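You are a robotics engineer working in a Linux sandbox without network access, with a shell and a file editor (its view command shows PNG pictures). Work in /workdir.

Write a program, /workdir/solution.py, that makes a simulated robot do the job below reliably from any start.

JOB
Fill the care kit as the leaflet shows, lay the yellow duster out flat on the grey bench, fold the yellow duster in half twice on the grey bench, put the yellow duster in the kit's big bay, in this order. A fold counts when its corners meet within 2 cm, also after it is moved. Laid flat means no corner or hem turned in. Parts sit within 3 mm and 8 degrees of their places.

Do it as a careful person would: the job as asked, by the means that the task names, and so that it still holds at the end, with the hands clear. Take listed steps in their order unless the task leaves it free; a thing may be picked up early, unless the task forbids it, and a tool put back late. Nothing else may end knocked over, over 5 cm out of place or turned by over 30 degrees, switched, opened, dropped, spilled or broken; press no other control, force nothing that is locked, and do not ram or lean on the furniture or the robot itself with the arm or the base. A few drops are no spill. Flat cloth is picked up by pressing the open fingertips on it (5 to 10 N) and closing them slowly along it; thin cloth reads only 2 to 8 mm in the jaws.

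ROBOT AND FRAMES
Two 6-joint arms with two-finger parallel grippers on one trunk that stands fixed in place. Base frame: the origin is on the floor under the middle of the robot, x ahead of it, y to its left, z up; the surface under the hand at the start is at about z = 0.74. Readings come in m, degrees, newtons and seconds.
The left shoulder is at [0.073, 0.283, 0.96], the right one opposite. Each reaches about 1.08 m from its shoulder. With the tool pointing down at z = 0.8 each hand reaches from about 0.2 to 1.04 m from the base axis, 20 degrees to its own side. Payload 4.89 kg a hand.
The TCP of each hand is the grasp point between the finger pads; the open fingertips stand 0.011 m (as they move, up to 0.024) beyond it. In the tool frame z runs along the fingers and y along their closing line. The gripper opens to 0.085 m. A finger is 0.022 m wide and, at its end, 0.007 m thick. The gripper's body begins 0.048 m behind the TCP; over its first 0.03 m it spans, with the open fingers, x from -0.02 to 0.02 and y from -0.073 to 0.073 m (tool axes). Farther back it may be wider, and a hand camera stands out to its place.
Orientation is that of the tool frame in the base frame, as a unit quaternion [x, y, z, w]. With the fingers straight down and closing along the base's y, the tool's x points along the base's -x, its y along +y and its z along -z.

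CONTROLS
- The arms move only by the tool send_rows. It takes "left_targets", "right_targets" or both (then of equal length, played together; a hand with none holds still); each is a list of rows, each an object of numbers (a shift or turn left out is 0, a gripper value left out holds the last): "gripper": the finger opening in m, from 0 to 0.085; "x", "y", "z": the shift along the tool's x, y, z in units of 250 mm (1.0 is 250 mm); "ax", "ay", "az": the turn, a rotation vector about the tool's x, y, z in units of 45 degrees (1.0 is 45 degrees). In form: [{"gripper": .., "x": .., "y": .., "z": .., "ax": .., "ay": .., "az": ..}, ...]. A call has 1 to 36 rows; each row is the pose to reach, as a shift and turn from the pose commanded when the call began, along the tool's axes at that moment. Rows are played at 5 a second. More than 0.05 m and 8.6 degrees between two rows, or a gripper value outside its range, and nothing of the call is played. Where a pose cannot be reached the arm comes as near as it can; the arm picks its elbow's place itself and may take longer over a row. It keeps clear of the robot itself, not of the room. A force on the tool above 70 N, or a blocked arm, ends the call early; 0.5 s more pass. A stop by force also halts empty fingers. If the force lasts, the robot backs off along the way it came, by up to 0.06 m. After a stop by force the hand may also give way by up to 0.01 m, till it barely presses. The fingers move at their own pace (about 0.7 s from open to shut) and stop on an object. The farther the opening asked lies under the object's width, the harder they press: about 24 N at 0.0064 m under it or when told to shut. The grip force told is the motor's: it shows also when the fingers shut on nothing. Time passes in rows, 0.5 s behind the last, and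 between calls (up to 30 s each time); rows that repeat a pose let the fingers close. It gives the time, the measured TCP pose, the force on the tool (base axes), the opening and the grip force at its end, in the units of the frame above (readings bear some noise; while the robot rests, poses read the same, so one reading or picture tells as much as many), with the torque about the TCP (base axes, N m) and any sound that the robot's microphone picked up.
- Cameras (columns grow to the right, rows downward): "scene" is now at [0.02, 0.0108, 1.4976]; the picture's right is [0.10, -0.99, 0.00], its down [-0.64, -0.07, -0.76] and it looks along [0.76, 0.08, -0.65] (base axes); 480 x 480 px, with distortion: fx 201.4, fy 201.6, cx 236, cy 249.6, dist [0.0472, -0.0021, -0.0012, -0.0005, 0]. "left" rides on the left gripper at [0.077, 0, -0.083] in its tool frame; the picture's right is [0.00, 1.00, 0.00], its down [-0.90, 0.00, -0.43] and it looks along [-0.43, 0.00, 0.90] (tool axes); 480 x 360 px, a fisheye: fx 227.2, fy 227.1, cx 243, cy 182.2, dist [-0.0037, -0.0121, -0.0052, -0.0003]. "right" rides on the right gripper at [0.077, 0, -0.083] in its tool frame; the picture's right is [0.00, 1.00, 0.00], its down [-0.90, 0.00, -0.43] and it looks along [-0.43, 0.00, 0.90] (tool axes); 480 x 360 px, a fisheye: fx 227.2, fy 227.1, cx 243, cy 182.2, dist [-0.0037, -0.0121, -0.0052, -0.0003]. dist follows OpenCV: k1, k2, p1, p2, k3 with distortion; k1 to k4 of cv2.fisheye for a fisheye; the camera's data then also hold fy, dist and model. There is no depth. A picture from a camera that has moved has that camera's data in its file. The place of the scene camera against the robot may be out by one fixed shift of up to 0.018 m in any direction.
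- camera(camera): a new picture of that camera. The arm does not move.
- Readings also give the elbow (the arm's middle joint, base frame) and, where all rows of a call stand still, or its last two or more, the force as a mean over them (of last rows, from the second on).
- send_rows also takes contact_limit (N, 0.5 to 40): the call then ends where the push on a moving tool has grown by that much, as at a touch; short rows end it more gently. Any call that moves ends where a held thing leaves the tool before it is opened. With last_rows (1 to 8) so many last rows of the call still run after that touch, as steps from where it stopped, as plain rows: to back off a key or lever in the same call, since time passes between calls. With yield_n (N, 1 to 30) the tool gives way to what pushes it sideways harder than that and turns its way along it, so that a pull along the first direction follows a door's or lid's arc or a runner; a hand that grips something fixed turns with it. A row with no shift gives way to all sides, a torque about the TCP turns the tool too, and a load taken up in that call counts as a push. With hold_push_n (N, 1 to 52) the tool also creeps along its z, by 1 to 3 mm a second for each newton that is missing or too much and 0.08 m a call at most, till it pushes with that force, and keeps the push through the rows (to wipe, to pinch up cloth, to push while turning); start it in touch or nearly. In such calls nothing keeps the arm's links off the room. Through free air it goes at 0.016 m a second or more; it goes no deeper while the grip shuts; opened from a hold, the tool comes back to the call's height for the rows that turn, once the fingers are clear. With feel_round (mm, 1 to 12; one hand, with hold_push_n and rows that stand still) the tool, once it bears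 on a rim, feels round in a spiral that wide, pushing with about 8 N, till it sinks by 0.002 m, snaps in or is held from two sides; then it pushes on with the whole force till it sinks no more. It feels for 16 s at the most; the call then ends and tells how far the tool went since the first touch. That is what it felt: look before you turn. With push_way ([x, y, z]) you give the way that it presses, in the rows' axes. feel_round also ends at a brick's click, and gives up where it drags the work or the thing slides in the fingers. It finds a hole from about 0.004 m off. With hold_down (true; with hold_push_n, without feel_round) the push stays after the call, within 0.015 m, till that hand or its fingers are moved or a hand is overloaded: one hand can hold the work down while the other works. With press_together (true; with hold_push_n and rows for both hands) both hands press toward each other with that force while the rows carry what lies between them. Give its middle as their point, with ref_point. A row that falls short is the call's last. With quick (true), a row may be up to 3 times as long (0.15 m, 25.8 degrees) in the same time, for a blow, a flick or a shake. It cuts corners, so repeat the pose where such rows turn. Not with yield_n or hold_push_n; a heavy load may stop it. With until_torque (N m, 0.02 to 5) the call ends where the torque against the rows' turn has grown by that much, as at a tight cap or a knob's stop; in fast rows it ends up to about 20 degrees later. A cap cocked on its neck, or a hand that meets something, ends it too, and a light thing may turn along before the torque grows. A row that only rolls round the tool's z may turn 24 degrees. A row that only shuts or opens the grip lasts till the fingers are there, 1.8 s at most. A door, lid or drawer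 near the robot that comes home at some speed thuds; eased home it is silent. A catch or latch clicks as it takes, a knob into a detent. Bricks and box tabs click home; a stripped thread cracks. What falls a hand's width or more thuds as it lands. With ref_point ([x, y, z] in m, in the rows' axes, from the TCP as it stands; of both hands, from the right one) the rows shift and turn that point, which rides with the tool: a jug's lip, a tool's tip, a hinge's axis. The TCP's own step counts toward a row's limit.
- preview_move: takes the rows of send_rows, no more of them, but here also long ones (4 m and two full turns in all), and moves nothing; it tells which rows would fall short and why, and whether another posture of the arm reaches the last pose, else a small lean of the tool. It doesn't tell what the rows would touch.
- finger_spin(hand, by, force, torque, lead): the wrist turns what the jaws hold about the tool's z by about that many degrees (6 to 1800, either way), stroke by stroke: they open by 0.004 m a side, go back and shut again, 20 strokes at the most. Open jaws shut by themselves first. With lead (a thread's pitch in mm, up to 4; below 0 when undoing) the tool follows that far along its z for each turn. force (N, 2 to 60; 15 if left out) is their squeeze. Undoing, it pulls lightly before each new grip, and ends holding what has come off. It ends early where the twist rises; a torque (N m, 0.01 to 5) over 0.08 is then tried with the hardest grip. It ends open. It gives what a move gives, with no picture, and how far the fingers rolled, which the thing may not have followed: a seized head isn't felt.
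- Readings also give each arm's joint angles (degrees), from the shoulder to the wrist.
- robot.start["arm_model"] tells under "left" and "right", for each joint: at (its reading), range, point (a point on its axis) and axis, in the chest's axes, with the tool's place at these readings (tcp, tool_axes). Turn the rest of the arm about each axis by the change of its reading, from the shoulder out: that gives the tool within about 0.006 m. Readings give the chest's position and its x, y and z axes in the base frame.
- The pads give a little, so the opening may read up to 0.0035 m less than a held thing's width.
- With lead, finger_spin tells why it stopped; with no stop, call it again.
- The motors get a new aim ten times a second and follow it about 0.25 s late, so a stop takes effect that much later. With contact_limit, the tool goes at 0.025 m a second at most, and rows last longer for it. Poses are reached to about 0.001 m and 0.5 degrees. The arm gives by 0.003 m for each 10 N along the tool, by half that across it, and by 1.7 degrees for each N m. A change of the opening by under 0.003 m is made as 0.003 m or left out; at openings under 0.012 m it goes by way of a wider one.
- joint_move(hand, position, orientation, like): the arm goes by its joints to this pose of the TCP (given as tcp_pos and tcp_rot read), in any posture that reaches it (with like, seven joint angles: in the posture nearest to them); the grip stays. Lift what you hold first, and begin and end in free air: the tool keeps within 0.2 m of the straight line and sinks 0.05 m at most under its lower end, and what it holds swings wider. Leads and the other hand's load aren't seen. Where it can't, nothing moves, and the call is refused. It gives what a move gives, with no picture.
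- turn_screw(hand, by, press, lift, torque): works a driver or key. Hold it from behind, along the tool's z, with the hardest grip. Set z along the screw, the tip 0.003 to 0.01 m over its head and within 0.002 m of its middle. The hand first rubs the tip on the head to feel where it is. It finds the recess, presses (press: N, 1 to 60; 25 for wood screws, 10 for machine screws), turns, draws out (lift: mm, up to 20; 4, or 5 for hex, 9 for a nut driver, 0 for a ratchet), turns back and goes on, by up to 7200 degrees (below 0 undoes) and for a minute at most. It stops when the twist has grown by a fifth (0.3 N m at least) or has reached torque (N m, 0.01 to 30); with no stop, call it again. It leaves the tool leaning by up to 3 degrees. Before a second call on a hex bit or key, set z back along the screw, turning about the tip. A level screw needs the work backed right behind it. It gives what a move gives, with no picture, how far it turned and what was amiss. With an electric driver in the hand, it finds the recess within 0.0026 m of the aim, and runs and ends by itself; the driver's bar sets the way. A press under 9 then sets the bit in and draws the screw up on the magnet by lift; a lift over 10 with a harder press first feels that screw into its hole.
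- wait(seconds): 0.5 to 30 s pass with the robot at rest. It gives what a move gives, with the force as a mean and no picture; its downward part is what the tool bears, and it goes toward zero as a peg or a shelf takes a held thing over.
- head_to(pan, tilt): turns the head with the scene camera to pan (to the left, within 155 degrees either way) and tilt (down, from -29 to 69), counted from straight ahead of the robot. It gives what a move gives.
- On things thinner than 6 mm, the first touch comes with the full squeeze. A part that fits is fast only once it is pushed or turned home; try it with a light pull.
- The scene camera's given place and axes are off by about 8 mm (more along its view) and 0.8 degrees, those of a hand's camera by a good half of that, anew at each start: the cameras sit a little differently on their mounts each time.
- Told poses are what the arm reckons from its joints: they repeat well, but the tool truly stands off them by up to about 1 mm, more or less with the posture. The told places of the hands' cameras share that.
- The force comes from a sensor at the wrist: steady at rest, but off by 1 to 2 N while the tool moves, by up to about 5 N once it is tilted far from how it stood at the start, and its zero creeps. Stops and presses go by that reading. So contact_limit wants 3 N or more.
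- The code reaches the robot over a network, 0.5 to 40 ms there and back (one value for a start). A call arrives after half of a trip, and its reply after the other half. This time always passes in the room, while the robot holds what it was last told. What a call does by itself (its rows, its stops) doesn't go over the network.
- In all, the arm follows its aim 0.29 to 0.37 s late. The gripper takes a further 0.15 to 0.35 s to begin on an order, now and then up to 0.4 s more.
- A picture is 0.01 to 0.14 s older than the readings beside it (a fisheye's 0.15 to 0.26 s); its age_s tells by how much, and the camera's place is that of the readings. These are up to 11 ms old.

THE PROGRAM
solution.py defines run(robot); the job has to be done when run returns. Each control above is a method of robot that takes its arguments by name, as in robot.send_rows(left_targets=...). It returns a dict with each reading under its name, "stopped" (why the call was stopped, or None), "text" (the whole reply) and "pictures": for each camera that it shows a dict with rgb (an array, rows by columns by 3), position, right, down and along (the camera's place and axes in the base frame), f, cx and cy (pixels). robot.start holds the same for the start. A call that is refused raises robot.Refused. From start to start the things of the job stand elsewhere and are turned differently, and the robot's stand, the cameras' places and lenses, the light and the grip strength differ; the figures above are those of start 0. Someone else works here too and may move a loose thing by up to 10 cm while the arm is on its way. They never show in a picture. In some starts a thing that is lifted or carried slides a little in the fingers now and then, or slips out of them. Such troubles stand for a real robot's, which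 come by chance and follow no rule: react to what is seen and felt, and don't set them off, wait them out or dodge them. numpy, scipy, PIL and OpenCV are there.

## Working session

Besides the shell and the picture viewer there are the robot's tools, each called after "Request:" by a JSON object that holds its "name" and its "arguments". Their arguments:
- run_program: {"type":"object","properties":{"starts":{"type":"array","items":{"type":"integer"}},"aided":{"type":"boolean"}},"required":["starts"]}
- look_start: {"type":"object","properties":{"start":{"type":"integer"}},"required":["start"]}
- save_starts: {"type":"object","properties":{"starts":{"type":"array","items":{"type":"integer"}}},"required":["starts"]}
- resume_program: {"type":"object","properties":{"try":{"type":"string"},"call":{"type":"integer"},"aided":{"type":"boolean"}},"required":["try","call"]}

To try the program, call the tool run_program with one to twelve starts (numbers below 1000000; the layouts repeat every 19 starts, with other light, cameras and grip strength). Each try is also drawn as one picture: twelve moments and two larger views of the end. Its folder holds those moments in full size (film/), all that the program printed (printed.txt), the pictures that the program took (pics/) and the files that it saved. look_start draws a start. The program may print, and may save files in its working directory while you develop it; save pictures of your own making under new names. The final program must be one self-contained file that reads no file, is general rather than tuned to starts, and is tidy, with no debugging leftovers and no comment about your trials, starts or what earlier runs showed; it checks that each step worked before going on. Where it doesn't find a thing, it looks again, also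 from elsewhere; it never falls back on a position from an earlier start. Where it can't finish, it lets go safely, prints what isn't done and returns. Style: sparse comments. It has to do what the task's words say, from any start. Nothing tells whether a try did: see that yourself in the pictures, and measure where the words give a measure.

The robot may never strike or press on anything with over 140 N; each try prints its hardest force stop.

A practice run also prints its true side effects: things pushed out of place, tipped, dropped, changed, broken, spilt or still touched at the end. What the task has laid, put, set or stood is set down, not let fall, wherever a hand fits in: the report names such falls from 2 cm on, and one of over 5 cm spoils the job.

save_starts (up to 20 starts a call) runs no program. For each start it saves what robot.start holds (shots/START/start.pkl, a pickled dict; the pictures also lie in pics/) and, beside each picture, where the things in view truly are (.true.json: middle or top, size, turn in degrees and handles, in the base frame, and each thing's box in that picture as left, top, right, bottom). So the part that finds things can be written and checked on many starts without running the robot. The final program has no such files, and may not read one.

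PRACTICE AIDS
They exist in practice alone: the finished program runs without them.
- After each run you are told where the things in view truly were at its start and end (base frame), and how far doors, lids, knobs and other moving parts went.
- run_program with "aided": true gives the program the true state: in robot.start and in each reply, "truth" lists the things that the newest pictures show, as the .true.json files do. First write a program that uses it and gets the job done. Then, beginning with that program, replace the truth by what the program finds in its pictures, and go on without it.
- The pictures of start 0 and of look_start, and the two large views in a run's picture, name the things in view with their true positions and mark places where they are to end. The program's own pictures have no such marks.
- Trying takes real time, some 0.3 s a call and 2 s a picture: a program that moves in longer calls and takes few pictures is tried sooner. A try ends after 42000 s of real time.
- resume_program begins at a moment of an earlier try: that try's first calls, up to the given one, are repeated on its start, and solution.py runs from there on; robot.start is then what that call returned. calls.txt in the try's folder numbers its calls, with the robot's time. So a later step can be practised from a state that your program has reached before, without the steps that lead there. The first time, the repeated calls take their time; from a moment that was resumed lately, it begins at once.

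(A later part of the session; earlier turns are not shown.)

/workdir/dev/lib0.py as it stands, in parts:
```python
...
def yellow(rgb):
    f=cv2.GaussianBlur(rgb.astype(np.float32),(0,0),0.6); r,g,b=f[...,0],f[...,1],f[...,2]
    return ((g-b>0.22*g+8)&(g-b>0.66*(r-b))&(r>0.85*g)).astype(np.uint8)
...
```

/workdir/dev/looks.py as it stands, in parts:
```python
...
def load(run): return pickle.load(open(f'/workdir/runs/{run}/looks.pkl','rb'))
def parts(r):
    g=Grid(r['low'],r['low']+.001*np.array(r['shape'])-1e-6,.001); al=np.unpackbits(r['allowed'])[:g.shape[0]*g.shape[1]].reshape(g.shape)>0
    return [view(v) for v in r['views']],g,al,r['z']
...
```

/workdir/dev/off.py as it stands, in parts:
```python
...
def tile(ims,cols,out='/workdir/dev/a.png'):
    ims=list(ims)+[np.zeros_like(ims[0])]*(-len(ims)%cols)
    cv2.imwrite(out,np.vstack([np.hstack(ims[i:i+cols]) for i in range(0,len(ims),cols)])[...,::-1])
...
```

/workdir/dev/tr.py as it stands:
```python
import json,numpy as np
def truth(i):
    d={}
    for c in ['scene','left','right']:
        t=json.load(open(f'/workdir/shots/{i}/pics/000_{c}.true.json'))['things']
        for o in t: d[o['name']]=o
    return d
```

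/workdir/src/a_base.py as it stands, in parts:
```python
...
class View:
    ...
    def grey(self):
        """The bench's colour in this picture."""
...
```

```bash
cd /workdir && cat src/b4_scene.py; ls dev; ls runs/087_start207; cat dev/clothlog.py dev/exp31.py
```

```text
# ---------------------------------------------------------------- the scene

class Scene:
    """What is known of the bench, and moves that keep clear of it."""

    def __init__(self, rig):
        self.rig, self.parts = rig, {}
        self.duster = np.zeros((0, 3))
        self.tray = self.board = self.leaflet = None

    def survey(self):
        """Finds the things on the bench, and where the cameras really sit on the hands."""
        for x, y, demand in (0.56, 0.3, 0.62), (0.68, 0.34, 0.55), (0.5, 0.36, 0.48), (0.62, 0.2, 0.4):
            high = {arm: at([x, arm.sign * y], 1.07) for arm in self.rig.arms}
            self.rig.move({arm: [(at(arm.p, max(arm.p[2], 1.06)),), (p, arm.leaning(p, down()), OPEN)]
                           for arm, p in high.items()}, rest=2)
            try:
                return self.find_things(*map(self.rig.look, self.rig.arms), demand)
            except Trouble as trouble:
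                print("survey:", trouble)
        raise Lost("the things on the bench could not be made out")

    def calibrate(self, arm, slab, views, demand):
        """Fits the slab and the camera's mount together, from several guesses of how far forward the camera sits."""
        p, R, fits = slab.p, slab.R, []
        for forward in 0, -0.014, 0.014:
            slab.p, slab.R, mount = p, R, np.array([0, 0, forward, 0, 0, 0.0])
            for view in views:
                view.remount(mount)
            fit([slab], views, reaches=np.geomspace(0.01, 0.001, 10), mount=mount)
            fits.append((slab.sharp, slab.p, slab.R, mount))
        slab.sharp, slab.p, slab.R, mount = max(fits, key=lambda result: result[0])
        if slab.sharp < demand:
            raise Trouble("the %s camera's views do not agree" % arm.side)
        arm.mount[:] = mount
        for view in views:
            view.remount(mount)

    def find_things(self, left_view, right_view, demand):
        left, right = self.rig.arms
        views = [left_view, right_view]
        self.tray = Tray.find([left_view], Grid([0.3, -0.2], [1.2, 0.8], 0.004))
        if self.tray is None or self.tray.sharp < 0.45:
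            raise Trouble("the tray is not in sight")
        self.front, self.end = bench_edges(views, self.tray)
        behind = Grid([self.front + 0.25, -0.6], [self.front + 0.75, 0.7], 0.004)
        self.leaflet = Leaflet.find(views, behind)
        if self.leaflet is None:
            raise Trouble("the leaflet is not in sight")
        beside = Grid([0.3, -0.8], [1.2, self.tray.p[1] - 0.3], 0.004)
        self.board = Board.find([right_view], beside, allowed=~self.leaflet.screens(beside.xy + [0.025, 0]))
        if self.board is None or self.board.sharp < 0.3:
            raise Trouble("the parts board is not in sight")
        left.parked = at([0.42, min(0.5, self.end - 0.2)], 1.02), down()
        self.update()

        holes = self.tray.place((0.06, 0), BENCH)
        of_tray = self.views(left, [(holes - [0.06, 0, 0], 0, 0.27), (holes, 75, 0.14), (holes, -75, 0.14),
                                    (holes + [0.03, 0, 0], 0, 0.14)])
        self.calibrate(left, self.tray, [left_view, *of_tray], demand + 0.08)
        self.park(left)
        of_parts = self.views(right, [(self.board.p + [x, y, 0], yaw, height) for x, y, yaw, height in (
            (-0.06, 0, 0, 0.26), (0, -0.03, 80, 0.21), (0, 0.03, -80, 0.21), (0.1, -0.02, 0, 0.22))])
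        self.calibrate(right, self.board, [right_view, *of_parts], demand)
        around = Grid([self.front - 0.03, self.board.p[1] - 0.3], self.board.p + 0.33, 0.003)
        found = sum((search(name, of_parts, around) for name in HOLES), [])
        for part in sorted(found, key=lambda part: -part.mark):
            if part.mark > SURE and part.name not in self.parts and all(
                    norm(part.p - other.p) > 0.02 for other in self.parts.values()):
                self.parts[part.name] = part
        for part in self.parts.values():
            self.seat(part)
        fit([self.board, *self.parts.values()], of_parts, reaches=(0.002, 0.001, 0.001), mount=right.mount)
        views += of_tray + of_parts
        self.front, self.end = bench_edges(views, self.tray)
        self.leaflet = Leaflet.find(views, behind)
        self.chart_duster(views)

    def chart_duster(self, views):
        grid = Grid([self.front, -0.7], [self.front + 0.55, 0.7], 0.005)
        yellow, _ = grid.mosaic(views, [view.yellow() for view in views], BENCH + 0.01)
        mask = (yellow > 0.5) & (self.tray.outside(grid.xy) > 0.005) & (self.leaflet.outside(grid.xy) > 0.01)
        for part in self.parts.values():
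            mask &= norm(grid.xy - part.p[:2]) > 0.04
        mask = cv2.morphologyEx(mask.astype(np.uint8), cv2.MORPH_OPEN, np.ones((5, 5)))
        height = np.minimum(0.03 + 2 * grid.cell * cv2.distanceTransform(mask, cv2.DIST_L2, 3), 0.08)
        cells = (mask > 0) & (np.indices(mask.shape) % 2 == 0).all(0)
        self.duster = np.vstack([np.column_stack([grid.xy[cells], BENCH + s * height[cells]]) for s in (0.4, 1)])
        self.update()

    def update(self, without=None):
        """Gathers points on all that the hands have to keep clear of."""
        skins = [part.skin(0.007)[0] for part in self.others(without)]
        self.cloud = np.vstack([self.duster, self.leaflet.skin(), *skins])

    def others(self, name):
        return [part for part in self.parts.values() if part.name != name]

    def level(self, points):
        """The height of what carries things at these places."""
        z = np.where(np.asarray(points)[..., 0] < self.front - 0.01, 0, BENCH)
        z = np.where(self.board.solid(points), Board.top, z)
        z = np.where(self.tray.outside(points) == 0, FLOOR, z)
        return np.where(self.tray.solid(points), Tray.top, z)

    def admits(self, part):
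        """Whether a part can really be there: not sunk into anything, and not a picture on the leaflet."""
        core = part.p + 0.7 * (part.rims() - part.p)
        levels = np.where(self.tray.hollow(core), FLOOR, self.level(core))
        return (core[:, 2] > levels - 0.002).all() and not self.leaflet.screens(part.p)

    def seat(self, part):
        """Holds a part that rests on one level to that level in further fits."""
        rims = part.rims()
        levels = self.level(rims)
        sink = rims[:, 2].min() - levels.max()
        if np.ptp(levels) == 0 and abs(sink) < 0.005 and (abs(part.axis[2]) > 0.99 or abs(part.axis[2]) < 0.1):
            if abs(part.axis[2]) > 0.99:
                part.R = frame(np.sign(part.axis[2]) * UP)
                part.allow(0.02, 0.0003, 0.002)
            part.p[2] -= part.rims()[:, 2].min() - levels.max()

    def walls(self, centres, radii):
        """How far these balls stay from the wall at the bench's left end, its lamp, and the shelf over the back."""
        shelf = norm(np.maximum([self.front + 0.43, 1.28] - centres[:, ::2], 0))
        lamp = norm(np.maximum((centres - [self.front + 0.16, self.end - 0.04, 1.06]) * [1, -1, 1], 0))
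        return (np.min([self.end + 0.03 - centres[:, 1], shelf, lamp], 0) - radii).min()

    def headroom(self, p, R, *openings):
        """How far the gripper stays above the bench, the board and the tray."""
        middles, sizes = (np.vstack(v) for v in zip(*map(hand_boxes, openings)))
        points = p + (middles[:, None] + sizes[:, None] * CORNERS).reshape(-1, 3) @ R.T
        return (points[:, 2] - self.level(points)).min()

    def room(self, arm, p, R, opening, held=None):
        """The least distance from the arm, and from what it holds, to the things around; and to what is below."""
        middles, sizes = hand_boxes(opening)
        near = self.cloud[norm(self.cloud - p + 0.08 * R[:, 2]) < 0.23]
        gaps = [0.1, norm(np.maximum(abs(((near - p) @ R)[:, None] - middles) - sizes, 0)).min(initial=1)]
        centres, radii = arm.balls(p, R)
        gaps.append(self.walls(centres, radii))
        centres, radii = centres[18:54], radii[18:54]
        gaps.append((norm(self.cloud[self.cloud[:, 2] > 0.85][::3, None] - centres) - radii).min(initial=1))
        below = [self.headroom(p, R, opening), (centres[:, 2] - radii).min() - Tray.top]
        if held:
            gaps.append(held.distance(near).min(initial=1))
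            below.append((held.rims()[:, 2] - self.level(held.rims())).min())
        return min(gaps), min(below)

    def travel(self, arm, p, R, opening=None, held=None, rest=2):
        """Goes to this pose on the free level that asks for the least way up or down."""
        wide = max(arm.grip, opening or 0) if held is None else 2 * held.radius
        far = norm((p - arm.p)[:2]) > 0.1
        levels = max(arm.p[2], p[2]) + 0.012 * np.arange(-20, 25)
        for z in sorted(levels[levels > BENCH], key=lambda z: abs(z - arm.p[2]) + abs(z - p[2]) - 0.1 * z):
            ends = [(at(q, z), arm.leaning(at(q, z), S, 0.012)) for q, S in ((arm.p, arm.R), (p, R))]
            angle, pose = arm.between(*ends)
            poses = [pose(s) for s in np.linspace(0, 1, 2 + int(max(norm(p - arm.p) / 0.02, angle / 10)))]
            carried = [held and held.moved(q + S @ arm.R.T @ (held.p - arm.p) - held.p, S @ arm.R.T) for q, S in poses]
            rooms = (self.room(arm, *pose, wide, part) for pose, part in zip(poses, carried))
            if all(around > 0.012 and below > (0.075 if far else 0.012) for around, below in rooms):
                break
        else:
            raise Trouble("the %s hand has no free way" % arm.side)
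        poses.append((p, R))
        if p is not arm.parked[0] and min(self.rig.gap({arm: pose}) for pose in poses) < 0.12:
            self.park(self.rig.other(arm))
        if min(self.rig.gap({arm: pose}) for pose in poses) < min(0.03, self.rig.gap({}) - 0.005):
            raise Trouble("the arms are in each other's way")
        self.rig.move({arm: [ends[0], (*ends[1], opening), (p, R)]}, speed=0.13 if held else 0.22, rest=rest)

    def park(self, arm):
        """Takes the arm off to its own side."""
        if norm(arm.p - arm.parked[0]) > 0.02:
            top = at(arm.p, max(arm.p[2], 0.92))
            self.rig.go(arm, top, arm.leaning(top, arm.R, 0.012))
            self.travel(arm, *arm.parked, rest=0)

    def views(self, arm, wishes):
        """Pictures from above these places (place, yaw, height of the hand), as far as the hand can get there."""
        views = []
        for xy, yaw, height in wishes:
            for back in np.arange(0, 0.3, 0.02):
                p = at(xy[:2] - back * unit(xy - arm.base)[:2], BENCH + height)
                R = arm.leaning(p, down(yaw))
                if self.rig.allows(arm, p, R) and R[2, 2] < -0.8 and min(self.room(arm, p, R, OPEN)) > 0.02:
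                    self.travel(arm, p, R, OPEN)
                    views.append(self.rig.look(arm))
                    break
        if not views:
            raise Trouble("the %s hand cannot get a view" % arm.side)
        return views

    def nearest(self, xy):
        return min(self.rig.arms, key=lambda arm: norm(arm.base[:2] - xy[:2]))
__pycache__
a.png
b.png
c2_plough_version.py
c_old.py
cd.py
clothlog.py
col.pkl
cplan.py
cplan2.py
crop.py
cs.py
cz.py
dbg.py
ds.py
exp1.py
exp10.py
exp11.py
exp12.py
exp13.py
exp14.py
exp15.py
exp16.py
exp17.py
exp18.py
exp19.py
exp2.py
exp20.py
exp21.py
exp22.py
exp23.py
exp24.py
exp25.py
exp26.py
exp27.py
exp28.py
exp29.py
exp3.py
exp30.py
exp31.py
exp32.py
exp33.py
exp4.py
exp5.py
exp6.py
exp7.py
exp8.py
exp9.py
expc.py
f1.py
f2.py
fit023.pkl
fl.pkl
fl.py
fl2.py
fs.py
ins.py
kitlog.py
ks.py
lc.py
lean1.py
lean2.py
lib0.py
lick.py
looks.py
mk.sh
moved.py
nextpar.py
nth.sh
off.py
par.py
ph.py
ph1.py
ph2.py
ph3.py
pic.py
plan.py
queue.txt
replay.py
resumed.py
sheet.py
shovel.py
side.py
side2.py
sn.py
snaphooks.py
solution_059.py
solution_085.py
src_053
src_085
st.py
st2.py
sv.py
t.py
t1.txt
t10.py
t2.py
t3.py
t4.py
t5.py
t6.py
t7.py
t8.py
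t9.py
tr.py
zs.py
calls.txt
film
film.png
log.txt
looks.pkl
pics
printed.txt
snap00.png
snap01.png
snap02.png
solution.py
truthlog.pkl
REC=[]
def pv(v): return (v.rgb,v.p,v.R,v.focal,v.middle,v.k,v.hand)
_oi=Outline.__init__
def oi(s,views,grid,allowed,z):
    t=SPY[0].duster(); sc=SC[0]
    REC.append(dict(n=SPY[0].n,views=[pv(v) for v in views],low=grid.low,shape=grid.shape,allowed=np.packbits(allowed),z=z,true=t,front=sc.front,tray=(sc.tray.p,heading(sc.tray.R[:,0])),stage=STAGE[0],last=DU[0].last))
    pickle.dump(REC,open('looks.pkl','wb'))
    _oi(s,views,grid,allowed,z)
    c=np.array(t[0]); d=norm(c[:,None]-c)
    say('LOOK',STAGE[0],'area %.2f'%s.area,'open',t[1],'whole',int(s.whole),'sides',mm(s.sides()),'flaw',[int(s.is_flat(0))],'true',mm([d[0,1],d[1,2],d[2,3],d[3,0],d[0,2],d[1,3]]),'top',t[2],'' if STAGE[0]=='spread' else '\n      CORNERS %s quad %s'%(np.round(c*1000).astype(int).tolist(),np.round(s.quad[:,:2]*1000).astype(int).tolist()))
Outline.__init__=oi
STAGE=['']; SC=[None]; DU=[None]
for nm in ('spread','fold','fold_again','turn_round','stow'): hook(Duster,nm,before=lambda s,*a,nm=nm:STAGE.__setitem__(0,nm))
hook(Duster,'__init__',before=lambda s,sc:(SC.__setitem__(0,sc),DU.__setitem__(0,s)))
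def _g(s,spots,*a):
    REC[-1]['spots']=[p+R[:,2]*0.02 for p,R in spots.values()]; pickle.dump(REC,open('looks.pkl','wb'))
hook(Duster,'gather',before=_g)
hook(Duster,'drag_out',before=lambda s,spots,l,apart,yaws,away:say('DRAG away',away,'apart %.3f'%apart,list(yaws.values()),[ang(R) for p,R in spots.values()]))
for nm in ('release','smooth'): hook(Duster,nm,before=lambda s,*a:say('  release apart %.3f'%norm(s.arms[0].p-s.arms[1].p),[a.width for a in s.arms]))
hook(Duster,'unfurl',before=lambda s,*a:say('UNFURL'))
_p=Rig.play
def p2(s,rows,**o):
    r=_p(s,rows,**o)
    if 'hold_push_n' in o and 'feel_round' not in o: say('  pinch z',np.array([a.tcp[2] for a in rows]),[a.width for a in rows],np.array([a.force for a in rows]).round(1).tolist())
    if r and not o: say('  SHORT',r,[(a.side,a.tcp,rows[a][-1][0],round(a.roll(a.tcp,a.axes)),np.degrees(norm(rotvec(a.axes.T@rows[a][-1][1]))).round()) for a in rows],'gap',s.gap({}))
    return r
Rig.play=p2
hook(Duster,'let_go',before=lambda s:say('  LETGO',[a.width for a in s.arms]))
@quiet
def run(robot):
    spy=SPY[0]=Spy(robot); rig=Rig(spy); scene=Scene(rig); scene.survey()
    scene.parts={n:scene.tray.seated(n) for n in HOLES}
    d=Duster(scene); ck=d.check; d.begin(); h=d.holds
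    def check(*a):
        try: ck(*a)
        except Trouble as t: say('CHECK FAILS',t)
    def holds(l):
        r=h(l)
        if not r: snap('missed')
        return r
    d.check=check; d.holds=holds
    hook(Duster,'slip_off',before=lambda s,*a:say('lean',[ang(a.R) for a in s.arms]))
    try: d.turn_round(d.fold_again(d.fold(d.spread()))); d.stow(); say('ALL DONE')
    except Trouble as t:
        say('FAILED',t); d.let_go()
```

```bash
cd /workdir && cut -c1-230 runs/087_start207/log.txt | head -150; cat dev/kitlog.py
```

```text
[21 40s 75r] front 0.505 tray [0.7055 0.2347 0.762 ] 0.94 board 0.86 leaflet [ 1.0036 -0.1362  0.74  ] 8 0.96 [1.0, -0.133, 0.873] [3.2, -7.4, -5.0, -10.2, 5.1, -1.9] [1.4, 7.4, -4.9, -2.5, 7.0, 11.3]
     green tin 0.83 err [-0.8, -0.2, -0.1] tilt 0/0
     black stick 0.74 err [-1.3, -0.0, -0.0] tilt 0/0
     red tin 0.71 err [-1.1, 0.1, 0.2] tilt 0/0
     cream stick 0.7 err [-1.5, 0.7, 0.0] tilt 0/0
     brush 0.65 err [-0.0, 0.3, 0.2] tilt 0/0
     brown stick 0.61 err [-0.3, 0.9, 0.0] tilt 0/0
     bottle 0.59 err [-0.3, 0.8, -0.0] tilt 0/0
     orange stick 0.56 err [73.6, 311.4, -34.6] tilt 90/0
[24 52s 83r] LOOK spread area 0.30 open 0.21 whole 0 sides [168.7, 169.6, 168.9, 181.6] flaw [0] true [111.1, 166.4, 89.7, 95.1, 104.8, 196.1] top 0.806 
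[24 52s 84r] UNFURL
[30 71s 98r]   pinch z [0.7703] [0.0] [[-1.4, -0.8, 6.3]]
   [31] send_rows: stopped in row 3 (left hand): the held thing left the tool; the commanded pose is now the measured one
[31 72s 99r]   SHORT stopped in row 3 (left hand): the held thing left the tool; the commanded pose is now the measured one [('left', array([0.591 , 0.279 , 0.7794]), array([0.5915, 0.2787, 0.7823]), 47, np.float64(0.0))] gap 0.42
duster: stopped in row 3 (left hand): the held thing left the tool; the commanded pose is now the measured one
[31 72s 99r]   LETGO [0.0, 0.0853]
[37 82s 107r] LOOK spread area 0.24 open 0.21 whole 0 sides [386.9, 21.4, 147.1, 365.5] flaw [0] true [111.1, 166.4, 89.7, 95.1, 104.8, 196.1] top 0.806 
[37 82s 107r] UNFURL
[43 100s 121r]   pinch z [0.7704] [0.0] [[-0.8, -1.0, 6.3]]
   [44] send_rows: stopped in row 3 (left hand): the held thing left the tool; the commanded pose is now the measured one
[44 101s 122r]   SHORT stopped in row 3 (left hand): the held thing left the tool; the commanded pose is now the measured one [('left', array([0.5919, 0.2777, 0.7796]), array([0.593 , 0.2769, 0.7824]), 46, np.float64(0.0))] gap 0.
duster: stopped in row 3 (left hand): the held thing left the tool; the commanded pose is now the measured one
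[44 101s 122r]   LETGO [0.0, 0.0853]
[50 111s 131r] LOOK spread area 0.20 open 0.21 whole 1 sides [214.3, 180.4, 40.9, 164.7] flaw [0] true [111.1, 166.4, 89.7, 95.1, 104.8, 196.1] top 0.806 
[50 111s 131r] DRAG away True apart 0.165 [-180, 0] ['yaw -71 lean 0', 'yaw -251 lean 0']
[53 131s 200r]   pinch z [0.7662 0.7655] [0.0016, 0.0024] [[-1.6, 0.6, 6.8], [-1.5, -0.1, 6.8]]
   [56] send_rows: stop stopped in row 4 (right hand): the force on the tool changed[[0.5653, 0.1434, 1.1314], [0.5642, -0.2851, 1.1309]]
duster: it slipped out of the fingers
[58 145s 246r]   LETGO [0.0008, 0.0024]
[65 163s 300r]   release apart 0.668 [0.044, 0.0024]
[70 171s 310r] LOOK spread area 0.37 open 0.4 whole 0 sides [196.9, 307.5, 100.2, 354.8] flaw [0] true [192.0, 135.9, 279.9, 220.6, 59.4, 407.5] top 0.787 
[70 171s 310r] DRAG away False apart 0.244 [-180, 0] ['yaw -28 lean 0', 'yaw -208 lean 0']
[73 183s 336r]   pinch z [0.7663 0.7666] [0.0032, 0.0027] [[-0.1, 1.0, 6.7], [-1.2, -0.0, 5.7]]
   [76] send_rows: stop stopped in row 1 (right hand): the force on the tool changed[[0.8028, 0.0722, 1.0956], [0.8064, -0.2115, 1.096]]
[81 200s 410r]   release apart 0.265 [0.0027, 0.0027]
[82 205s 430r]   pinch z [0.7636 0.7635] [0.0444, 0.0444] [[1.0, -0.3, 4.7], [0.6, 0.9, 3.9]]
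[86 209s 438r] LOOK spread area 0.84 open 0.49 whole 0 sides [554.8, 140.7, 483.5, 150.0] flaw [0] true [286.2, 262.8, 93.8, 233.2, 152.8, 335.0] top 0.771 
[86 209s 438r] DRAG away True apart 0.203 [-180, 0] ['yaw -151 lean 0', 'yaw 29 lean 0']
[89 226s 498r]   pinch z [0.7664 0.7663] [0.0024, 0.0032] [[-0.9, -0.3, 6.8], [-0.3, -0.4, 6.6]]
   [92] send_rows: stop stopped in row 1 (left hand): the force on the tool changed [[0.5661, 0.0328, 1.1324], [0.5662, -0.1734, 1.131]]
[97 244s 581r]   release apart 0.200 [0.0024, 0.0032]
[98 249s 602r]   pinch z [0.7647 0.7648] [0.0448, 0.044] [[-1.9, -1.0, 4.5], [-1.6, 2.3, 4.1]]
[102 253s 609r] LOOK spread area 0.58 open 0.58 whole 1 sides [111.4, 332.5, 274.5, 297.7] flaw [0] true [285.4, 282.7, 143.0, 284.6, 145.0, 376.3] top 0.772 
[102 253s 609r] DRAG away False apart 0.263 [0, 0] ['yaw 14 lean 0', 'yaw 14 lean 0']
[105 266s 632r]   pinch z [0.7664 0.7656] [0.0024, 0.0024] [[-0.8, 0.8, 6.5], [-1.0, 0.8, 6.4]]
   [108] send_rows: stop stopped in row 1 (left hand): the force on the tool changed [[0.8034, 0.0738, 1.0953], [0.8059, -0.2157, 1.095]]
[113 283s 690r]   release apart 0.271 [0.0024, 0.0024]
[114 288s 705r]   pinch z [0.7639 0.7638] [0.0448, 0.0444] [[0.8, -1.6, 4.2], [0.9, 2.7, 3.2]]
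[118 296s 714r] LOOK spread area 1.00 open 0.97 whole 1 sides [315.9, 304.9, 311.9, 319.9] flaw [0] true [310.3, 302.1, 301.2, 306.0, 437.1, 425.1] top 0.755 
[118 296s 714r] DRAG away True apart 0.274 [0, 0] ['yaw -1 lean 18', 'yaw -1 lean 0']
[121 314s 756r]   pinch z [0.7682 0.7655] [0.0024, 0.0024] [[-0.4, -0.4, 6.8], [0.0, -0.1, 6.6]]
   [124] send_rows: stop stopped in row 1 (left hand): the force on the tool changed [[0.5639, 0.0789, 1.1312], [0.5665, -0.2186, 1.1312]]
[129 333s 822r]   release apart 0.279 [0.002, 0.0024]
[130 338s 836r]   pinch z [0.7638 0.763 ] [0.0448, 0.0448] [[-1.7, 0.0, 4.9], [-3.2, 1.4, 4.5]]
[134 346s 844r] LOOK spread area 1.02 open 0.99 whole 0 sides [318.8, 318.0, 312.7, 316.8] flaw [0] true [313.6, 299.2, 312.6, 311.4, 439.2, 435.4] top 0.751 
[134 346s 844r] DRAG away True apart 0.282 [0, 0] ['yaw 5 lean 24', 'yaw 5 lean 0']
[137 364s 873r]   pinch z [0.7688 0.7656] [0.002, 0.0032] [[0.2, -0.4, 7.2], [-0.7, -0.2, 6.4]]
   [140] send_rows: stop stopped in row 1 (right hand): the force on the tool changed[[0.5663, 0.0716, 1.129], [0.5677, -0.2172, 1.1307]]
[145 384s 944r]   release apart 0.279 [0.002, 0.0024]
[146 388s 958r]   pinch z [0.7641 0.7634] [0.044, 0.0448] [[-2.1, -1.0, 4.1], [-2.1, 1.3, 4.0]]
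[150 396s 966r] LOOK spread area 0.99 open 0.96 whole 1 sides [314.7, 325.9, 321.4, 286.7] flaw [0] true [316.0, 307.0, 304.2, 300.2, 442.0, 425.7] top 0.763 
[150 396s 966r] DRAG away True apart 0.288 [0, 0] ['yaw -1 lean 21', 'yaw -1 lean 0']
[153 409s 986r]   pinch z [0.7683 0.7655] [0.0024, 0.0024] [[-0.3, -0.1, 6.7], [-1.0, -0.3, 6.3]]
   [156] send_rows: stop stopped in row 1 (left hand): the force on the tool changed [[0.5669, 0.0711, 1.1294], [0.5656, -0.2235, 1.1313]]
[161 428s 1048r]   release apart 0.285 [0.002, 0.0024]
[162 433s 1063r]   pinch z [0.7648 0.7634] [0.0448, 0.0444] [[-2.1, -0.5, 4.4], [-2.1, 0.7, 2.9]]
[166 441s 1070r] LOOK spread area 1.00 open 0.97 whole 1 sides [321.6, 323.1, 312.9, 298.8] flaw [0] true [313.3, 315.2, 314.5, 283.2, 427.1, 439.5] top 0.754 
[166 441s 1070r] DRAG away True apart 0.286 [0, 0] ['yaw -2 lean 21', 'yaw -2 lean 0']
[169 457s 1097r]   pinch z [0.7685 0.7655] [0.0024, 0.0024] [[-0.2, 0.7, 6.8], [-1.0, -0.1, 6.8]]
   [172] send_rows: stop stopped in row 1 (left hand): the force on the tool changed [[0.5664, 0.0695, 1.1307], [0.5659, -0.2209, 1.132]]
[177 476s 1152r]   release apart 0.283 [0.0024, 0.0024]
[178 481s 1165r]   pinch z [0.764  0.7637] [0.0444, 0.044] [[-2.1, -0.7, 4.6], [-1.9, 1.3, 3.2]]
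[182 489s 1172r] LOOK spread area 1.01 open 0.98 whole 1 sides [315.8, 316.0, 319.3, 306.1] flaw [0] true [312.2, 307.1, 316.1, 309.2, 439.9, 440.2] top 0.758 
[182 489s 1173r] DRAG away True apart 0.287 [0, 0] ['yaw -1 lean 21', 'yaw -1 lean 0']
[185 501s 1190r]   pinch z [0.7684 0.7654] [0.0024, 0.0024] [[-0.2, -0.3, 6.4], [-0.8, 0.3, 6.6]]
   [188] send_rows: stop stopped in row 1 (right hand): the force on the tool changed[[0.5664, 0.0689, 1.1327], [0.5662, -0.2234, 1.1324]]
[193 520s 1250r]   release apart 0.284 [0.0024, 0.0024]
[194 525s 1269r]   pinch z [0.7644 0.7636] [0.044, 0.044] [[-1.8, -2.1, 3.9], [-2.0, 2.5, 3.7]]
[198 533s 1277r] LOOK spread area 1.03 open 1.0 whole 1 sides [315.9, 317.5, 318.9, 318.4] flaw [1] true [311.0, 313.0, 312.0, 313.0, 443.4, 439.8] top 0.748 
[201 547s 1304r]   pinch z [0.7663 0.7655] [0.0024, 0.0024] [[-0.9, 1.0, 6.5], [-1.7, 0.7, 6.5]]
[204 558s 1353r]   release apart 0.290 [0.0024, 0.0024]
[210 566s 1366r] LOOK fold area 0.52 open 0.5 whole 1 sides [159.3, 323.0, 158.9, 319.7] flaw [0] true [3.0, 316.0, 5.8, 314.0, 318.0, 312.1] top 0.755 
      CORNERS [[524, -110, 742], [526, -108, 741], [842, -109, 742], [838, -112, 745]] quad [[522, 43], [520, -116], [843, -118], [841, 41]]
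[213 575s 1380r]   pinch z [0.7608 0.7612] [0.0572, 0.0568] [[-0.4, 1.1, 6.0], [-0.7, -0.8, 5.1]]
[220 589s 1428r] SNAP scooped [[496, -105, 766], [495, -103, 766], [796, -102, 742], [791, -105, 746]] (0.5, 0.774) [0.0024, 0.0027] [[501, 29, 756], [501, -98, 756]]
[224 592s 1446r] LOOK fold_again area 0.13 open 0.31 whole 0 sides [160.0, 78.1, 154.7, 78.3] flaw [0] true [2.4, 203.0, 6.6, 195.8, 201.6, 197.2] top 0.871 
      CORNERS [[634, -105, 862], [633, -103, 863], [796, -102, 742], [791, -105, 745]] quad [[716, 51], [716, -109], [794, -104], [795, 50]]
[225 596s 1465r] lean ['yaw -91 lean 23', 'yaw 90 lean 25']
[227 596s 1467r] SNAP laid [[772, -100, 774], [772, -98, 776], [796, -102, 743], [793, -104, 746]] (0.25, 0.783) [0.0024, 0.0027] [[767, 35, 765], [766, -93, 765]]
[232 600s 1475r] SNAP freed [[793, -105, 747], [789, -103, 748], [796, -102, 741], [794, -104, 745]] (0.25, 0.757) [0.0364, 0.0356] [[810, 35, 810], [809, -93, 811]]
[235 604s 1479r] LOOK fold_again area 0.30 open 0.25 whole 0 sides [169.8, 167.4, 161.3, 180.2] flaw [0] true [4.6, 9.9, 4.9, 2.4, 7.3, 5.9] top 0.757 
      CORNERS [[793, -105, 747], [789, -103, 748], [796, -102, 741], [794, -104, 745]] quad [[568, 302], [581, 133], [748, 135], [748, 296]]
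[235 604s 1479r] CHECK FAILS its corners do not meet
[240 620s 1491r]   pinch z [0.7609] [0.0756] [[-0.9, 0.8, 6.2]]
[248 641s 1521r] LOOK stow area 0.69 open 0.25 whole 0 sides [384.0, 1066.4, 311.3, 547.1] flaw [0] true [4.2, 9.4, 4.9, 2.2, 7.0, 5.0] top 0.763 
      CORNERS [[844, -174, 747], [840, -173, 748], [846, -171, 741], [844, -173, 745]] quad [[497, 9], [830, -181], [-186, -503], [86, -352]]
[248 641s 1521r] CHECK FAILS its corners do not meet
[251 650s 1541r]   pinch z [0.7815 0.763 ] [0.0568, 0.0568] [[-3.2, 0.5, 10.4], [-2.9, -0.1, 6.3]]
   [254] send_rows: stopped in row 9 (right hand): the held thing left the tool; the commanded pose is now the measured one
[254 662s 1603r]   SHORT stopped in row 9 (right hand): the held thing left the tool; the commanded pose is now the measured one [('left', array([0.4867, 0.0771, 0.779 ]), array([0.487 , 0.0766, 0.7815]), -65, np.float64(1.0)), ('
[254 662s 1603r] FAILED stopped in row 9 (right hand): the held thing left the tool; the commanded pose is now the measured one
[254 662s 1603r]   LETGO [0.056, 0.0555]
from dbg import *
TN=dict(zip(HOLES,['cream filler stick','orange filler stick','brown filler stick','black filler stick','round wax brush','green wax tin','red wax tin','oil bottle']))
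SPY=[None]
def mm(v): return np.round(np.array(v)*1000,1).tolist()
def err(part):
    t=SPY[0].T.get(TN[part.name])
    return 'no truth' if not t else 'err %s tilt %.0f/%s'%(mm(part.p-t['centre']),np.degrees(np.arccos(np.clip(part.axis[2],-1,1))),t['tilt'])
def hook(cls,name,before=None,after=None):
    f=getattr(cls,name)
    def g(self,*a,**k):
        if before: before(self,*a,**k)
        r=f(self,*a,**k)
        if after: after(self,r,*a,**k)
        return r
    setattr(cls,name,g)
say=lambda *a:SPY[0].say(*a)
def ang(R): return 'yaw %.0f lean %.0f'%(heading(R[:,1])-90,np.degrees(np.arccos(min(1,-R[2,2]))))
hook(Scene,'survey',after=lambda s,r:[say('front',round(s.front,3),'tray',s.tray.p,round(s.tray.sharp,2),'board',round(s.board.sharp,2),'leaflet',s.leaflet.p,round(heading(s.leaflet.R[:,0])),round(s.leaflet.sharp,2),(SPY[0].T.get('care kit leaflet') or {}).get('centre'),mm(s.rig.left.mount),mm(s.rig.right.mount))]+[print('    ',p.name,round(p.mark,2),err(p)) for p in s.parts.values()])
hook(Kit,'take',before=lambda s,g:say('TAKE',g.part.name,g.arm.side,g.part.p,ang(g.R),'open',round(g.opening,3),'worth',round(g.worth,3)),after=lambda s,r,g:say('  took w',g.arm.width,'mark %.2f'%g.part.mark,err(g.part)))
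hook(Kit,'enter',before=lambda s,*a:say('  hold in hand',err(s.carried()),'w',s.held.arm.width))
hook(Kit,'looks_seated',after=lambda s,r:say('  SEATED',r,err(s.scene.tray.seated(s.held.part.name))))
hook(Kit,'set_down',before=lambda s,spin,place:say('SET',place,ang(spin@s.held.R)))
hook(Kit,'insert',before=lambda s,spin:say('INSERT',ang(spin@s.held.R)),after=lambda s,r,spin:[say('  home',s.is_home(p.name),'mark %.2f'%p.mark,mm(p.p-s.scene.tray.seated(p.name).p),err(p)) for p in list(s.scene.parts.values())[-1:]])
hook(Kit,'follow_tray',after=lambda s,r,*a:say('  tray went',mm(r),round(s.scene.tray.sharp,2)))
hook(Kit,'lower',after=lambda s,r,*a:say('  lower',r,'foot',mm(s.carried().rims()[:,2].min()-BENCH),s.held.arm.force))
hook(Kit,'seek',before=lambda s,n,l:say('SEEK',n,l),after=lambda s,r,n,l:say('  found',s.scene.parts[n].p,'%.2f'%s.scene.parts[n].mark,err(s.scene.parts[n])))
hook(Kit,'inspect',after=lambda s,r:say('INSPECT',r,[(round(float(p.mark),2),mm(norm(p.p-s.scene.tray.seated(p.name).p)),round(np.degrees(np.arccos(p.axis[2])))) for p in s.scene.parts.values() if hasattr(p,'mark')]))
hook(Kit,'abandon',before=lambda s:say('ABANDON'))


def dump(s,*a):
    sc=s.scene; pickle.dump(dict(parts={n:(p.p,p.axis) for n,p in sc.parts.items()},duster=sc.duster,front=sc.front,end=sc.end,slabs=[(t.p,heading(t.R[:,0])) for t in (sc.tray,sc.board,sc.leaflet)]),open('scene%d.pkl'%SPY[0].n,'wb'))
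hook(Kit,'choose_stage',after=lambda s,r,p,u,anyhow:anyhow and (say('ANYHOW',bool(r)),dump(s)))
```

View /workdir/runs/087_start207/film.png

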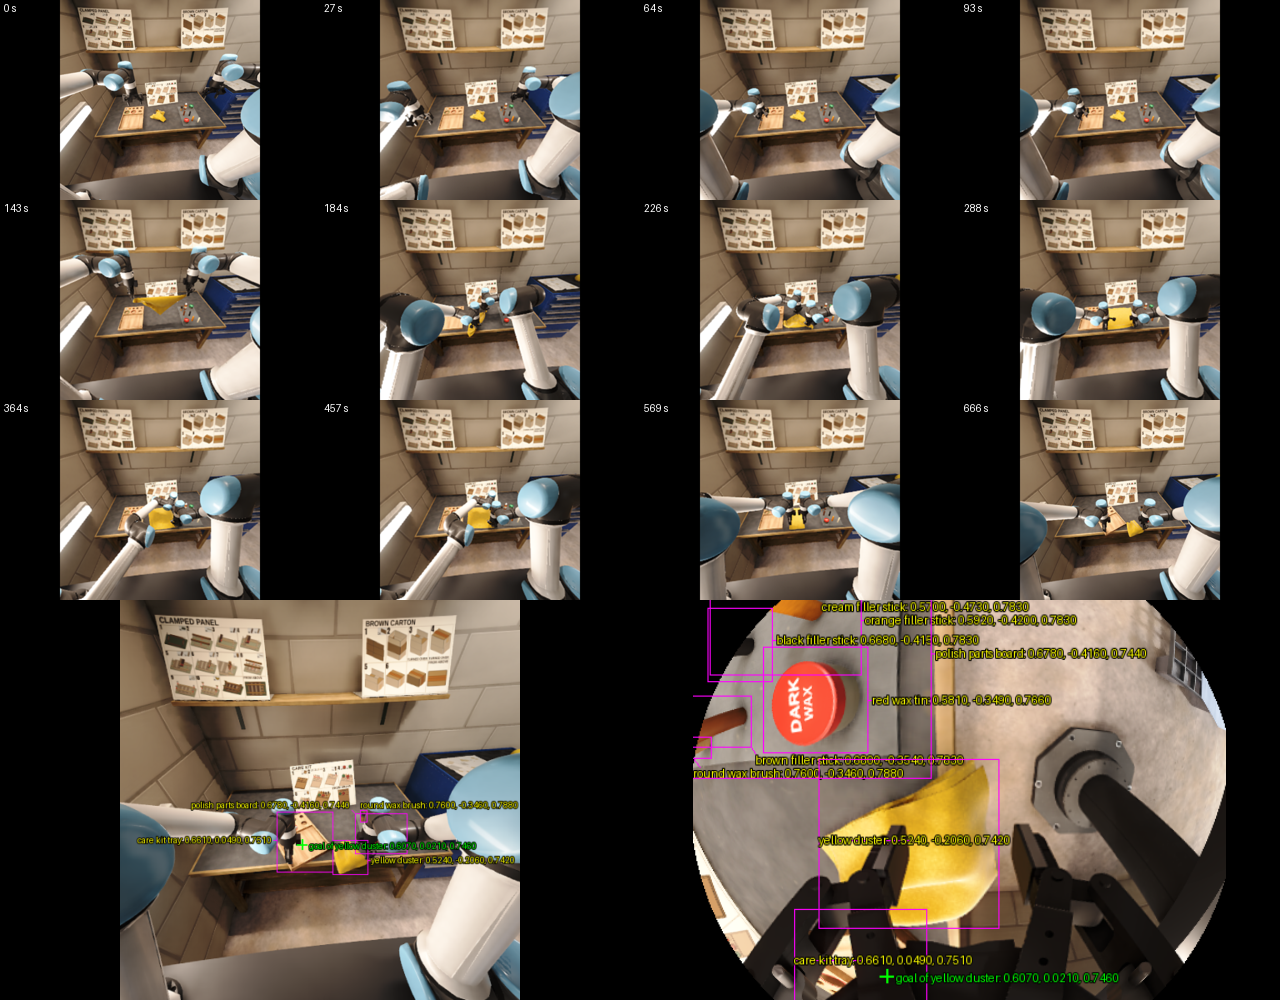

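```bash
cd /workdir && ls runs/087_start207/pics | head -80 | tr '\n' ' '; cat dev/sheet.py; cat dev/replay.py; cat dev/looks.py | head -40
```

```text
000_left.json 000_left.png 000_right.json 000_right.png 000_scene.json 000_scene.png 002_left.json 002_left.png 003_right.json 003_right.png 006_left.json 006_left.png 008_left.json 008_left.png 011_left.json 011_left.png 013_left.json 013_left.png 019_right.json 019_right.png 021_right.json 021_right.png 024_right.json 024_right.png 026_right.json 026_right.png 029_left.json 029_left.png 030_right.json 030_right.png 046_left.json 046_left.png 047_right.json 047_right.png 063_left.json 063_left.png 064_right.json 064_right.png 087_left.json 087_left.png 088_right.json 088_right.png 107_left.json 107_left.png 108_right.json 108_right.png 125_left.json 125_left.png 126_right.json 126_right.png 144_left.json 144_left.png 145_right.json 145_right.png 163_left.json 163_left.png 164_right.json 164_right.png 181_left.json 181_left.png 182_right.json 182_right.png 199_left.json 199_left.png 200_right.json 200_right.png 217_left.json 217_left.png 218_right.json 218_right.png 234_left.json 234_left.png 235_right.json 235_right.png 247_left.json 247_left.png 248_right.json 248_right.png 258_left.json 258_left.png import sys
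from PIL import Image, ImageDraw
# usage: sheet.py out cols scale [r] files...
out=sys.argv[1]; cols=int(sys.argv[2]); sc=float(sys.argv[3]); fs=sys.argv[4:]
rot=fs[0]=='r'
if rot: fs=fs[1:]
import os
fs=[f for f in fs if os.path.exists(f)]
ims=[Image.open(f).convert('RGB') for f in fs]
if rot: ims=[i.rotate(180) if 'scene' not in f else i for i,f in zip(ims,fs)]
ims=[i.resize((int(i.width*sc),int(i.height*sc)),Image.LANCZOS) for i in ims]
w=max(i.width for i in ims); h=max(i.height for i in ims)
W=Image.new('RGB',(w*cols,h*((len(ims)+cols-1)//cols)))
for k,im in enumerate(ims):
    ImageDraw.Draw(im).text((3,3),'/'.join(fs[k].split('/')[-3:]).replace('pics/',''),fill=(0,255,255))
    W.paste(im,((k%cols)*w,(k//cols)*h))
W.save(out)
"""Offline look at the pictures of an unaided try: survey from its own pictures, then the cloth looks."""
from off import *
import os,re
def allpics(run): return sorted(((int(os.path.basename(f).split('_')[0]),os.path.basename(f).split('_')[1][:-4],f) for f in glob.glob(f'/workdir/runs/{run}/pics/*.png') if 'scene' not in f and '/000_' not in f))
def survey(run):
    cache=f'/workdir/runs/{run}/survey.pkl'
    rig=fake(lay(run)); sc=Scene(rig); P=allpics(run)
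    if not os.path.exists(cache):
        q={'left':[f for n,c,f in P if c=='left'],'right':[f for n,c,f in P if c=='right']}
        def look(arm): return loadview(q[arm.side].pop(0),arm.mount)
        rig.look=look; rig.move=lambda *a,**k:None; sc.park=lambda a:None
        sc.views=lambda arm,wishes:[look(arm) for w in wishes]
        sc.survey()
        pickle.dump((rig.left.mount,rig.right.mount,sc.front,sc.end,[(t.p,heading(t.R[:,0])) for t in (sc.tray,sc.board,sc.leaflet)]),open(cache,'wb'))
    a,b,sc.front,sc.end,sl=pickle.load(open(cache,'rb')); rig.left.mount[:]=a; rig.right.mount[:]=b
    sc.tray,sc.board,sc.leaflet=Tray(*sl[0]),Board(*sl[1]),Leaflet(*sl[2])
    sc.parts={n:sc.tray.seated(n) for n in HOLES}
    return sc,P
def clothlooks(run):
    sc,P=survey(run); d=Duster(sc); d.begin(); out=[]
    for (n,c,f),(m,e,g) in zip(P,P[1:]):
        if c=='left' and e=='right' and m==n+1 and n>100:
            vs=[loadview(f,sc.rig.left.mount),loadview(g,sc.rig.right.mount)]
            out.append((n,vs))
    return d,out
def pict(d,vs,z=BENCH+.002,sc=.5,label=''):
    g=Grid([d.front-.02,d.y-.24],[d.front+.4195,d.y+.2395],.001)
    im=np.dstack([g.mosaic(vs,[v.rgb[...,c].astype(np.float32) for v in vs],z)[0] for c in range(3)]).clip(0,255).astype(np.uint8)
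    px=lambda p:tuple(int(v) for v in ((np.asarray(p[:2])-g.low)/g.cell)[::-1])
    try:
        o=d.outline(vs,.38,.44,z); cv2.polylines(im,[np.array([px(c) for c in o.points[::3]])],True,(0,0,255),1)
    except Trouble: pass
    im=cv2.resize(np.ascontiguousarray(im[::-1,::-1]),None,fx=sc,fy=sc,interpolation=cv2.INTER_AREA)
    cv2.putText(im,label,(2,12),0,.42,(255,255,255),1); return im
def flaws(o):
    corners,hull=o.corners(),cv2.convexHull(np.float32(o.points[:,:2]))
    dent=max(cv2.pointPolygonTest(hull,p[:2].tolist(),True) for p in o.points[::3])
    blunt,bent=(norm(o.points-e[:,None]).min(1).max() for e in (corners,o.quad))
    return 'area %.2f whole %d sides %s dent %.1f blunt %.1f bent %.1f flat %d'%(o.area,o.whole,np.round(norm(corners-np.roll(corners,1,0))*1e3),dent*1e3,blunt*1e3,bent*1e3,o.is_flat(0))
if __name__=='__main__':
    ims=[]
    for run in sys.argv[3:]:
        run,_,ks=run.partition(':')
        d,L=clothlooks(run); print(run,d.front,d.y)
        if ks: L=[L[k] for q in ks.split(',') for k in (range(int(q.split('_')[0]),int(q.split('_')[1])+1) if '_' in q else [int(q)])]
        for k,(n,vs) in enumerate(L):
            try: print(k,n,flaws(d.outline(vs,.38,.44,BENCH+.002)))
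            except Trouble as t: print(k,n,t)
            ims.append(pict(d,vs,sc=float(sys.argv[2]),label='%s %d'%(run[-4:],n)))
    tile(ims,int(sys.argv[1]))
from off import *
def view(t):
    rgb,p,R,f,m,k,hand=t
    return View(dict(rgb=rgb,position=p,right=R[:,0],down=R[:,1],along=R[:,2],f=f[0],fy=f[1],cx=m[0],cy=m[1],dist=k),hand,np.zeros(6))
def load(run): return pickle.load(open(f'/workdir/runs/{run}/looks.pkl','rb'))
def parts(r):
    g=Grid(r['low'],r['low']+.001*np.array(r['shape'])-1e-6,.001); al=np.unpackbits(r['allowed'])[:g.shape[0]*g.shape[1]].reshape(g.shape)>0
    return [view(v) for v in r['views']],g,al,r['z']
def pict(r,sc=.5,label='',crop=(0,440,90,570),marks=True):
    vs,g,al,z=parts(r)
    im=np.dstack([g.mosaic(vs,[v.rgb[...,c].astype(np.float32) for v in vs],z)[0] for c in range(3)]).clip(0,255).astype(np.uint8)
    px=lambda p:tuple(int(v) for v in ((np.asarray(p[:2])-g.low)/g.cell)[::-1])
    if marks:
        try:
            o=Outline(vs,g,al,z); cv2.polylines(im,[np.array([px(c) for c in o.points[::3]])],True,(0,0,255),1)
            for k,m in o.tips():
                if m>.1: cv2.circle(im,px(o.points[k]),int(4+10*m),(0,255,255),2)
        except Trouble: pass
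        for p in r.get('spots',[]): cv2.circle(im,px(p),7,(255,0,0),-1)
        for p in r['true'][0]: cv2.drawMarker(im,px(p),(255,0,255),cv2.MARKER_CROSS,16,3)
    im=im[crop[0]:crop[1],crop[2]:crop[3]]
    im=cv2.resize(np.ascontiguousarray(im[::-1,::-1]),None,fx=sc,fy=sc,interpolation=cv2.INTER_AREA)
    cv2.putText(im,'%s %d %s %.2f'%(label,r['n'],r['stage'][:6],r['true'][1]),(2,12),0,.42,(255,255,255),1)
    return im
if __name__=='__main__':
    # looks.py prefix cols scale start:a-b ...
    ims=[]
    for a in sys.argv[4:]:
        s,_,ks=a.partition(':'); R=load(f'{sys.argv[1]}_start{s}')
        idx=range(len(R)) if not ks else [k for q in ks.split(',') for k in (range(int(q.split('_')[0]),int(q.split('_')[1])+1) if '_' in q else [int(q)])]
        ims+=[pict(R[k],float(sys.argv[3]),f'{s}.{k}') for k in idx if k<len(R)]
    tile(ims,int(sys.argv[2]))
```

```bash
cd /workdir/dev && cat > t11.py <<'E'
from looks import *
run=sys.argv[1]; R=load(run); ims=[]
for k in map(int,sys.argv[2:]):
    vs,g,al,z=parts(R[k])
    for v in vs:
        ims.append(v.rgb.copy()); y=(v.yellow()*255).astype(np.uint8); ims.append(np.dstack([y]*3))
        print(k,v.grey(),v.ceiling)
tile(ims,4)
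E
cat off.py | head -30; python3 t11.py 087_start207 0 1 14
```

```text
import pickle,glob,sys,types,json,numpy as np
sys.path.insert(0,'/workdir/dev')
np.set_printoptions(precision=4,suppress=True,linewidth=200)
exec('\n'.join(open(f).read() for f in sorted(glob.glob('/workdir/src/*.py'))))
def fake(i):
    r=types.SimpleNamespace(start=pickle.load(open(f'/workdir/shots/{i}/start.pkl','rb'))); return Rig(r)
def loadview(f,mount=None,opening=0.085):
    from PIL import Image
    f=f.replace('.png',''); p=json.load(open(f+'.json')); p['rgb']=np.array(Image.open(f+'.png').convert('RGB'))
    C=np.array([p['right'],p['down'],p['along']]).T; T=np.array([[0,1,0],[-.9026,0,-.4304],[-.4304,0,.9026]]).T
    R=C@T.T; return View(p,(np.array(p['position'])-R@[.077,0,-.083],R,opening),np.zeros(6) if mount is None else mount)
from tr import truth
N=['cream filler stick','orange filler stick','brown filler stick','black filler stick','round wax brush','green wax tin','red wax tin','oil bottle']
def pics(run,cam): return sorted(glob.glob(f'/workdir/runs/{run}/pics/*_{cam}.png'))
def runs(prefix): return sorted((d.split('/')[-1] for d in glob.glob(f'/workdir/runs/{prefix}_*')),key=lambda s:int(s.split('start')[1]))
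def lay(run): return int(run.split('start')[1])%19
def truepart(run,k):
    t=truth(lay(run))[N[k]]; ax=UP
    if t['tilt']>80: ax=toward(180 if lay(run)==12 else 0)
    return Part(list(SHAPES)[k],t['centre'],ax)
def overlay(v,things,sc=2,box=None):
    im=cv2.resize(v.rgb,None,fx=sc,fy=sc,interpolation=cv2.INTER_CUBIC)
    for t in things:
        p=t.edges(v.p)[0]
        for o in things: p=p[~o.hides(p,v.p)]
        for u in v.project(p): cv2.circle(im,tuple((((u+.5)*sc-.5)*8).astype(int).tolist()),4,(0,255,255),-1,shift=3)
    if box is not None:
        u=((v.project(box[0])+.5)*sc).astype(int); h=box[1]; im=np.pad(im,((h,h),(h,h),(0,0)))[max(u[1],0):max(u[1],0)+2*h,max(u[0],0):max(u[0],0)+2*h]; im=cv2.resize(im,(2*h,2*h)) if im.size else np.zeros((2*h,2*h,3),np.uint8)
    return im[::-1,::-1]
def tile(ims,cols,out='/workdir/dev/a.png'):
0 [154.68 134.52 120.48] [0.5702 0.7009 0.8049]
0 [122.6  108.52  96.6 ] [0.7884 0.9041 1.0151]
1 [152.76 133.2  119.4 ] [0.5818 0.7102 0.8135]
1 [136.04 120.2  107.04] [0.6904 0.8071 0.9172]
14 [154.08 133.96 120.12] [0.5738 0.7049 0.8078]
14 [136.16 120.76 107.96] [0.6895 0.8027 0.9091]
```

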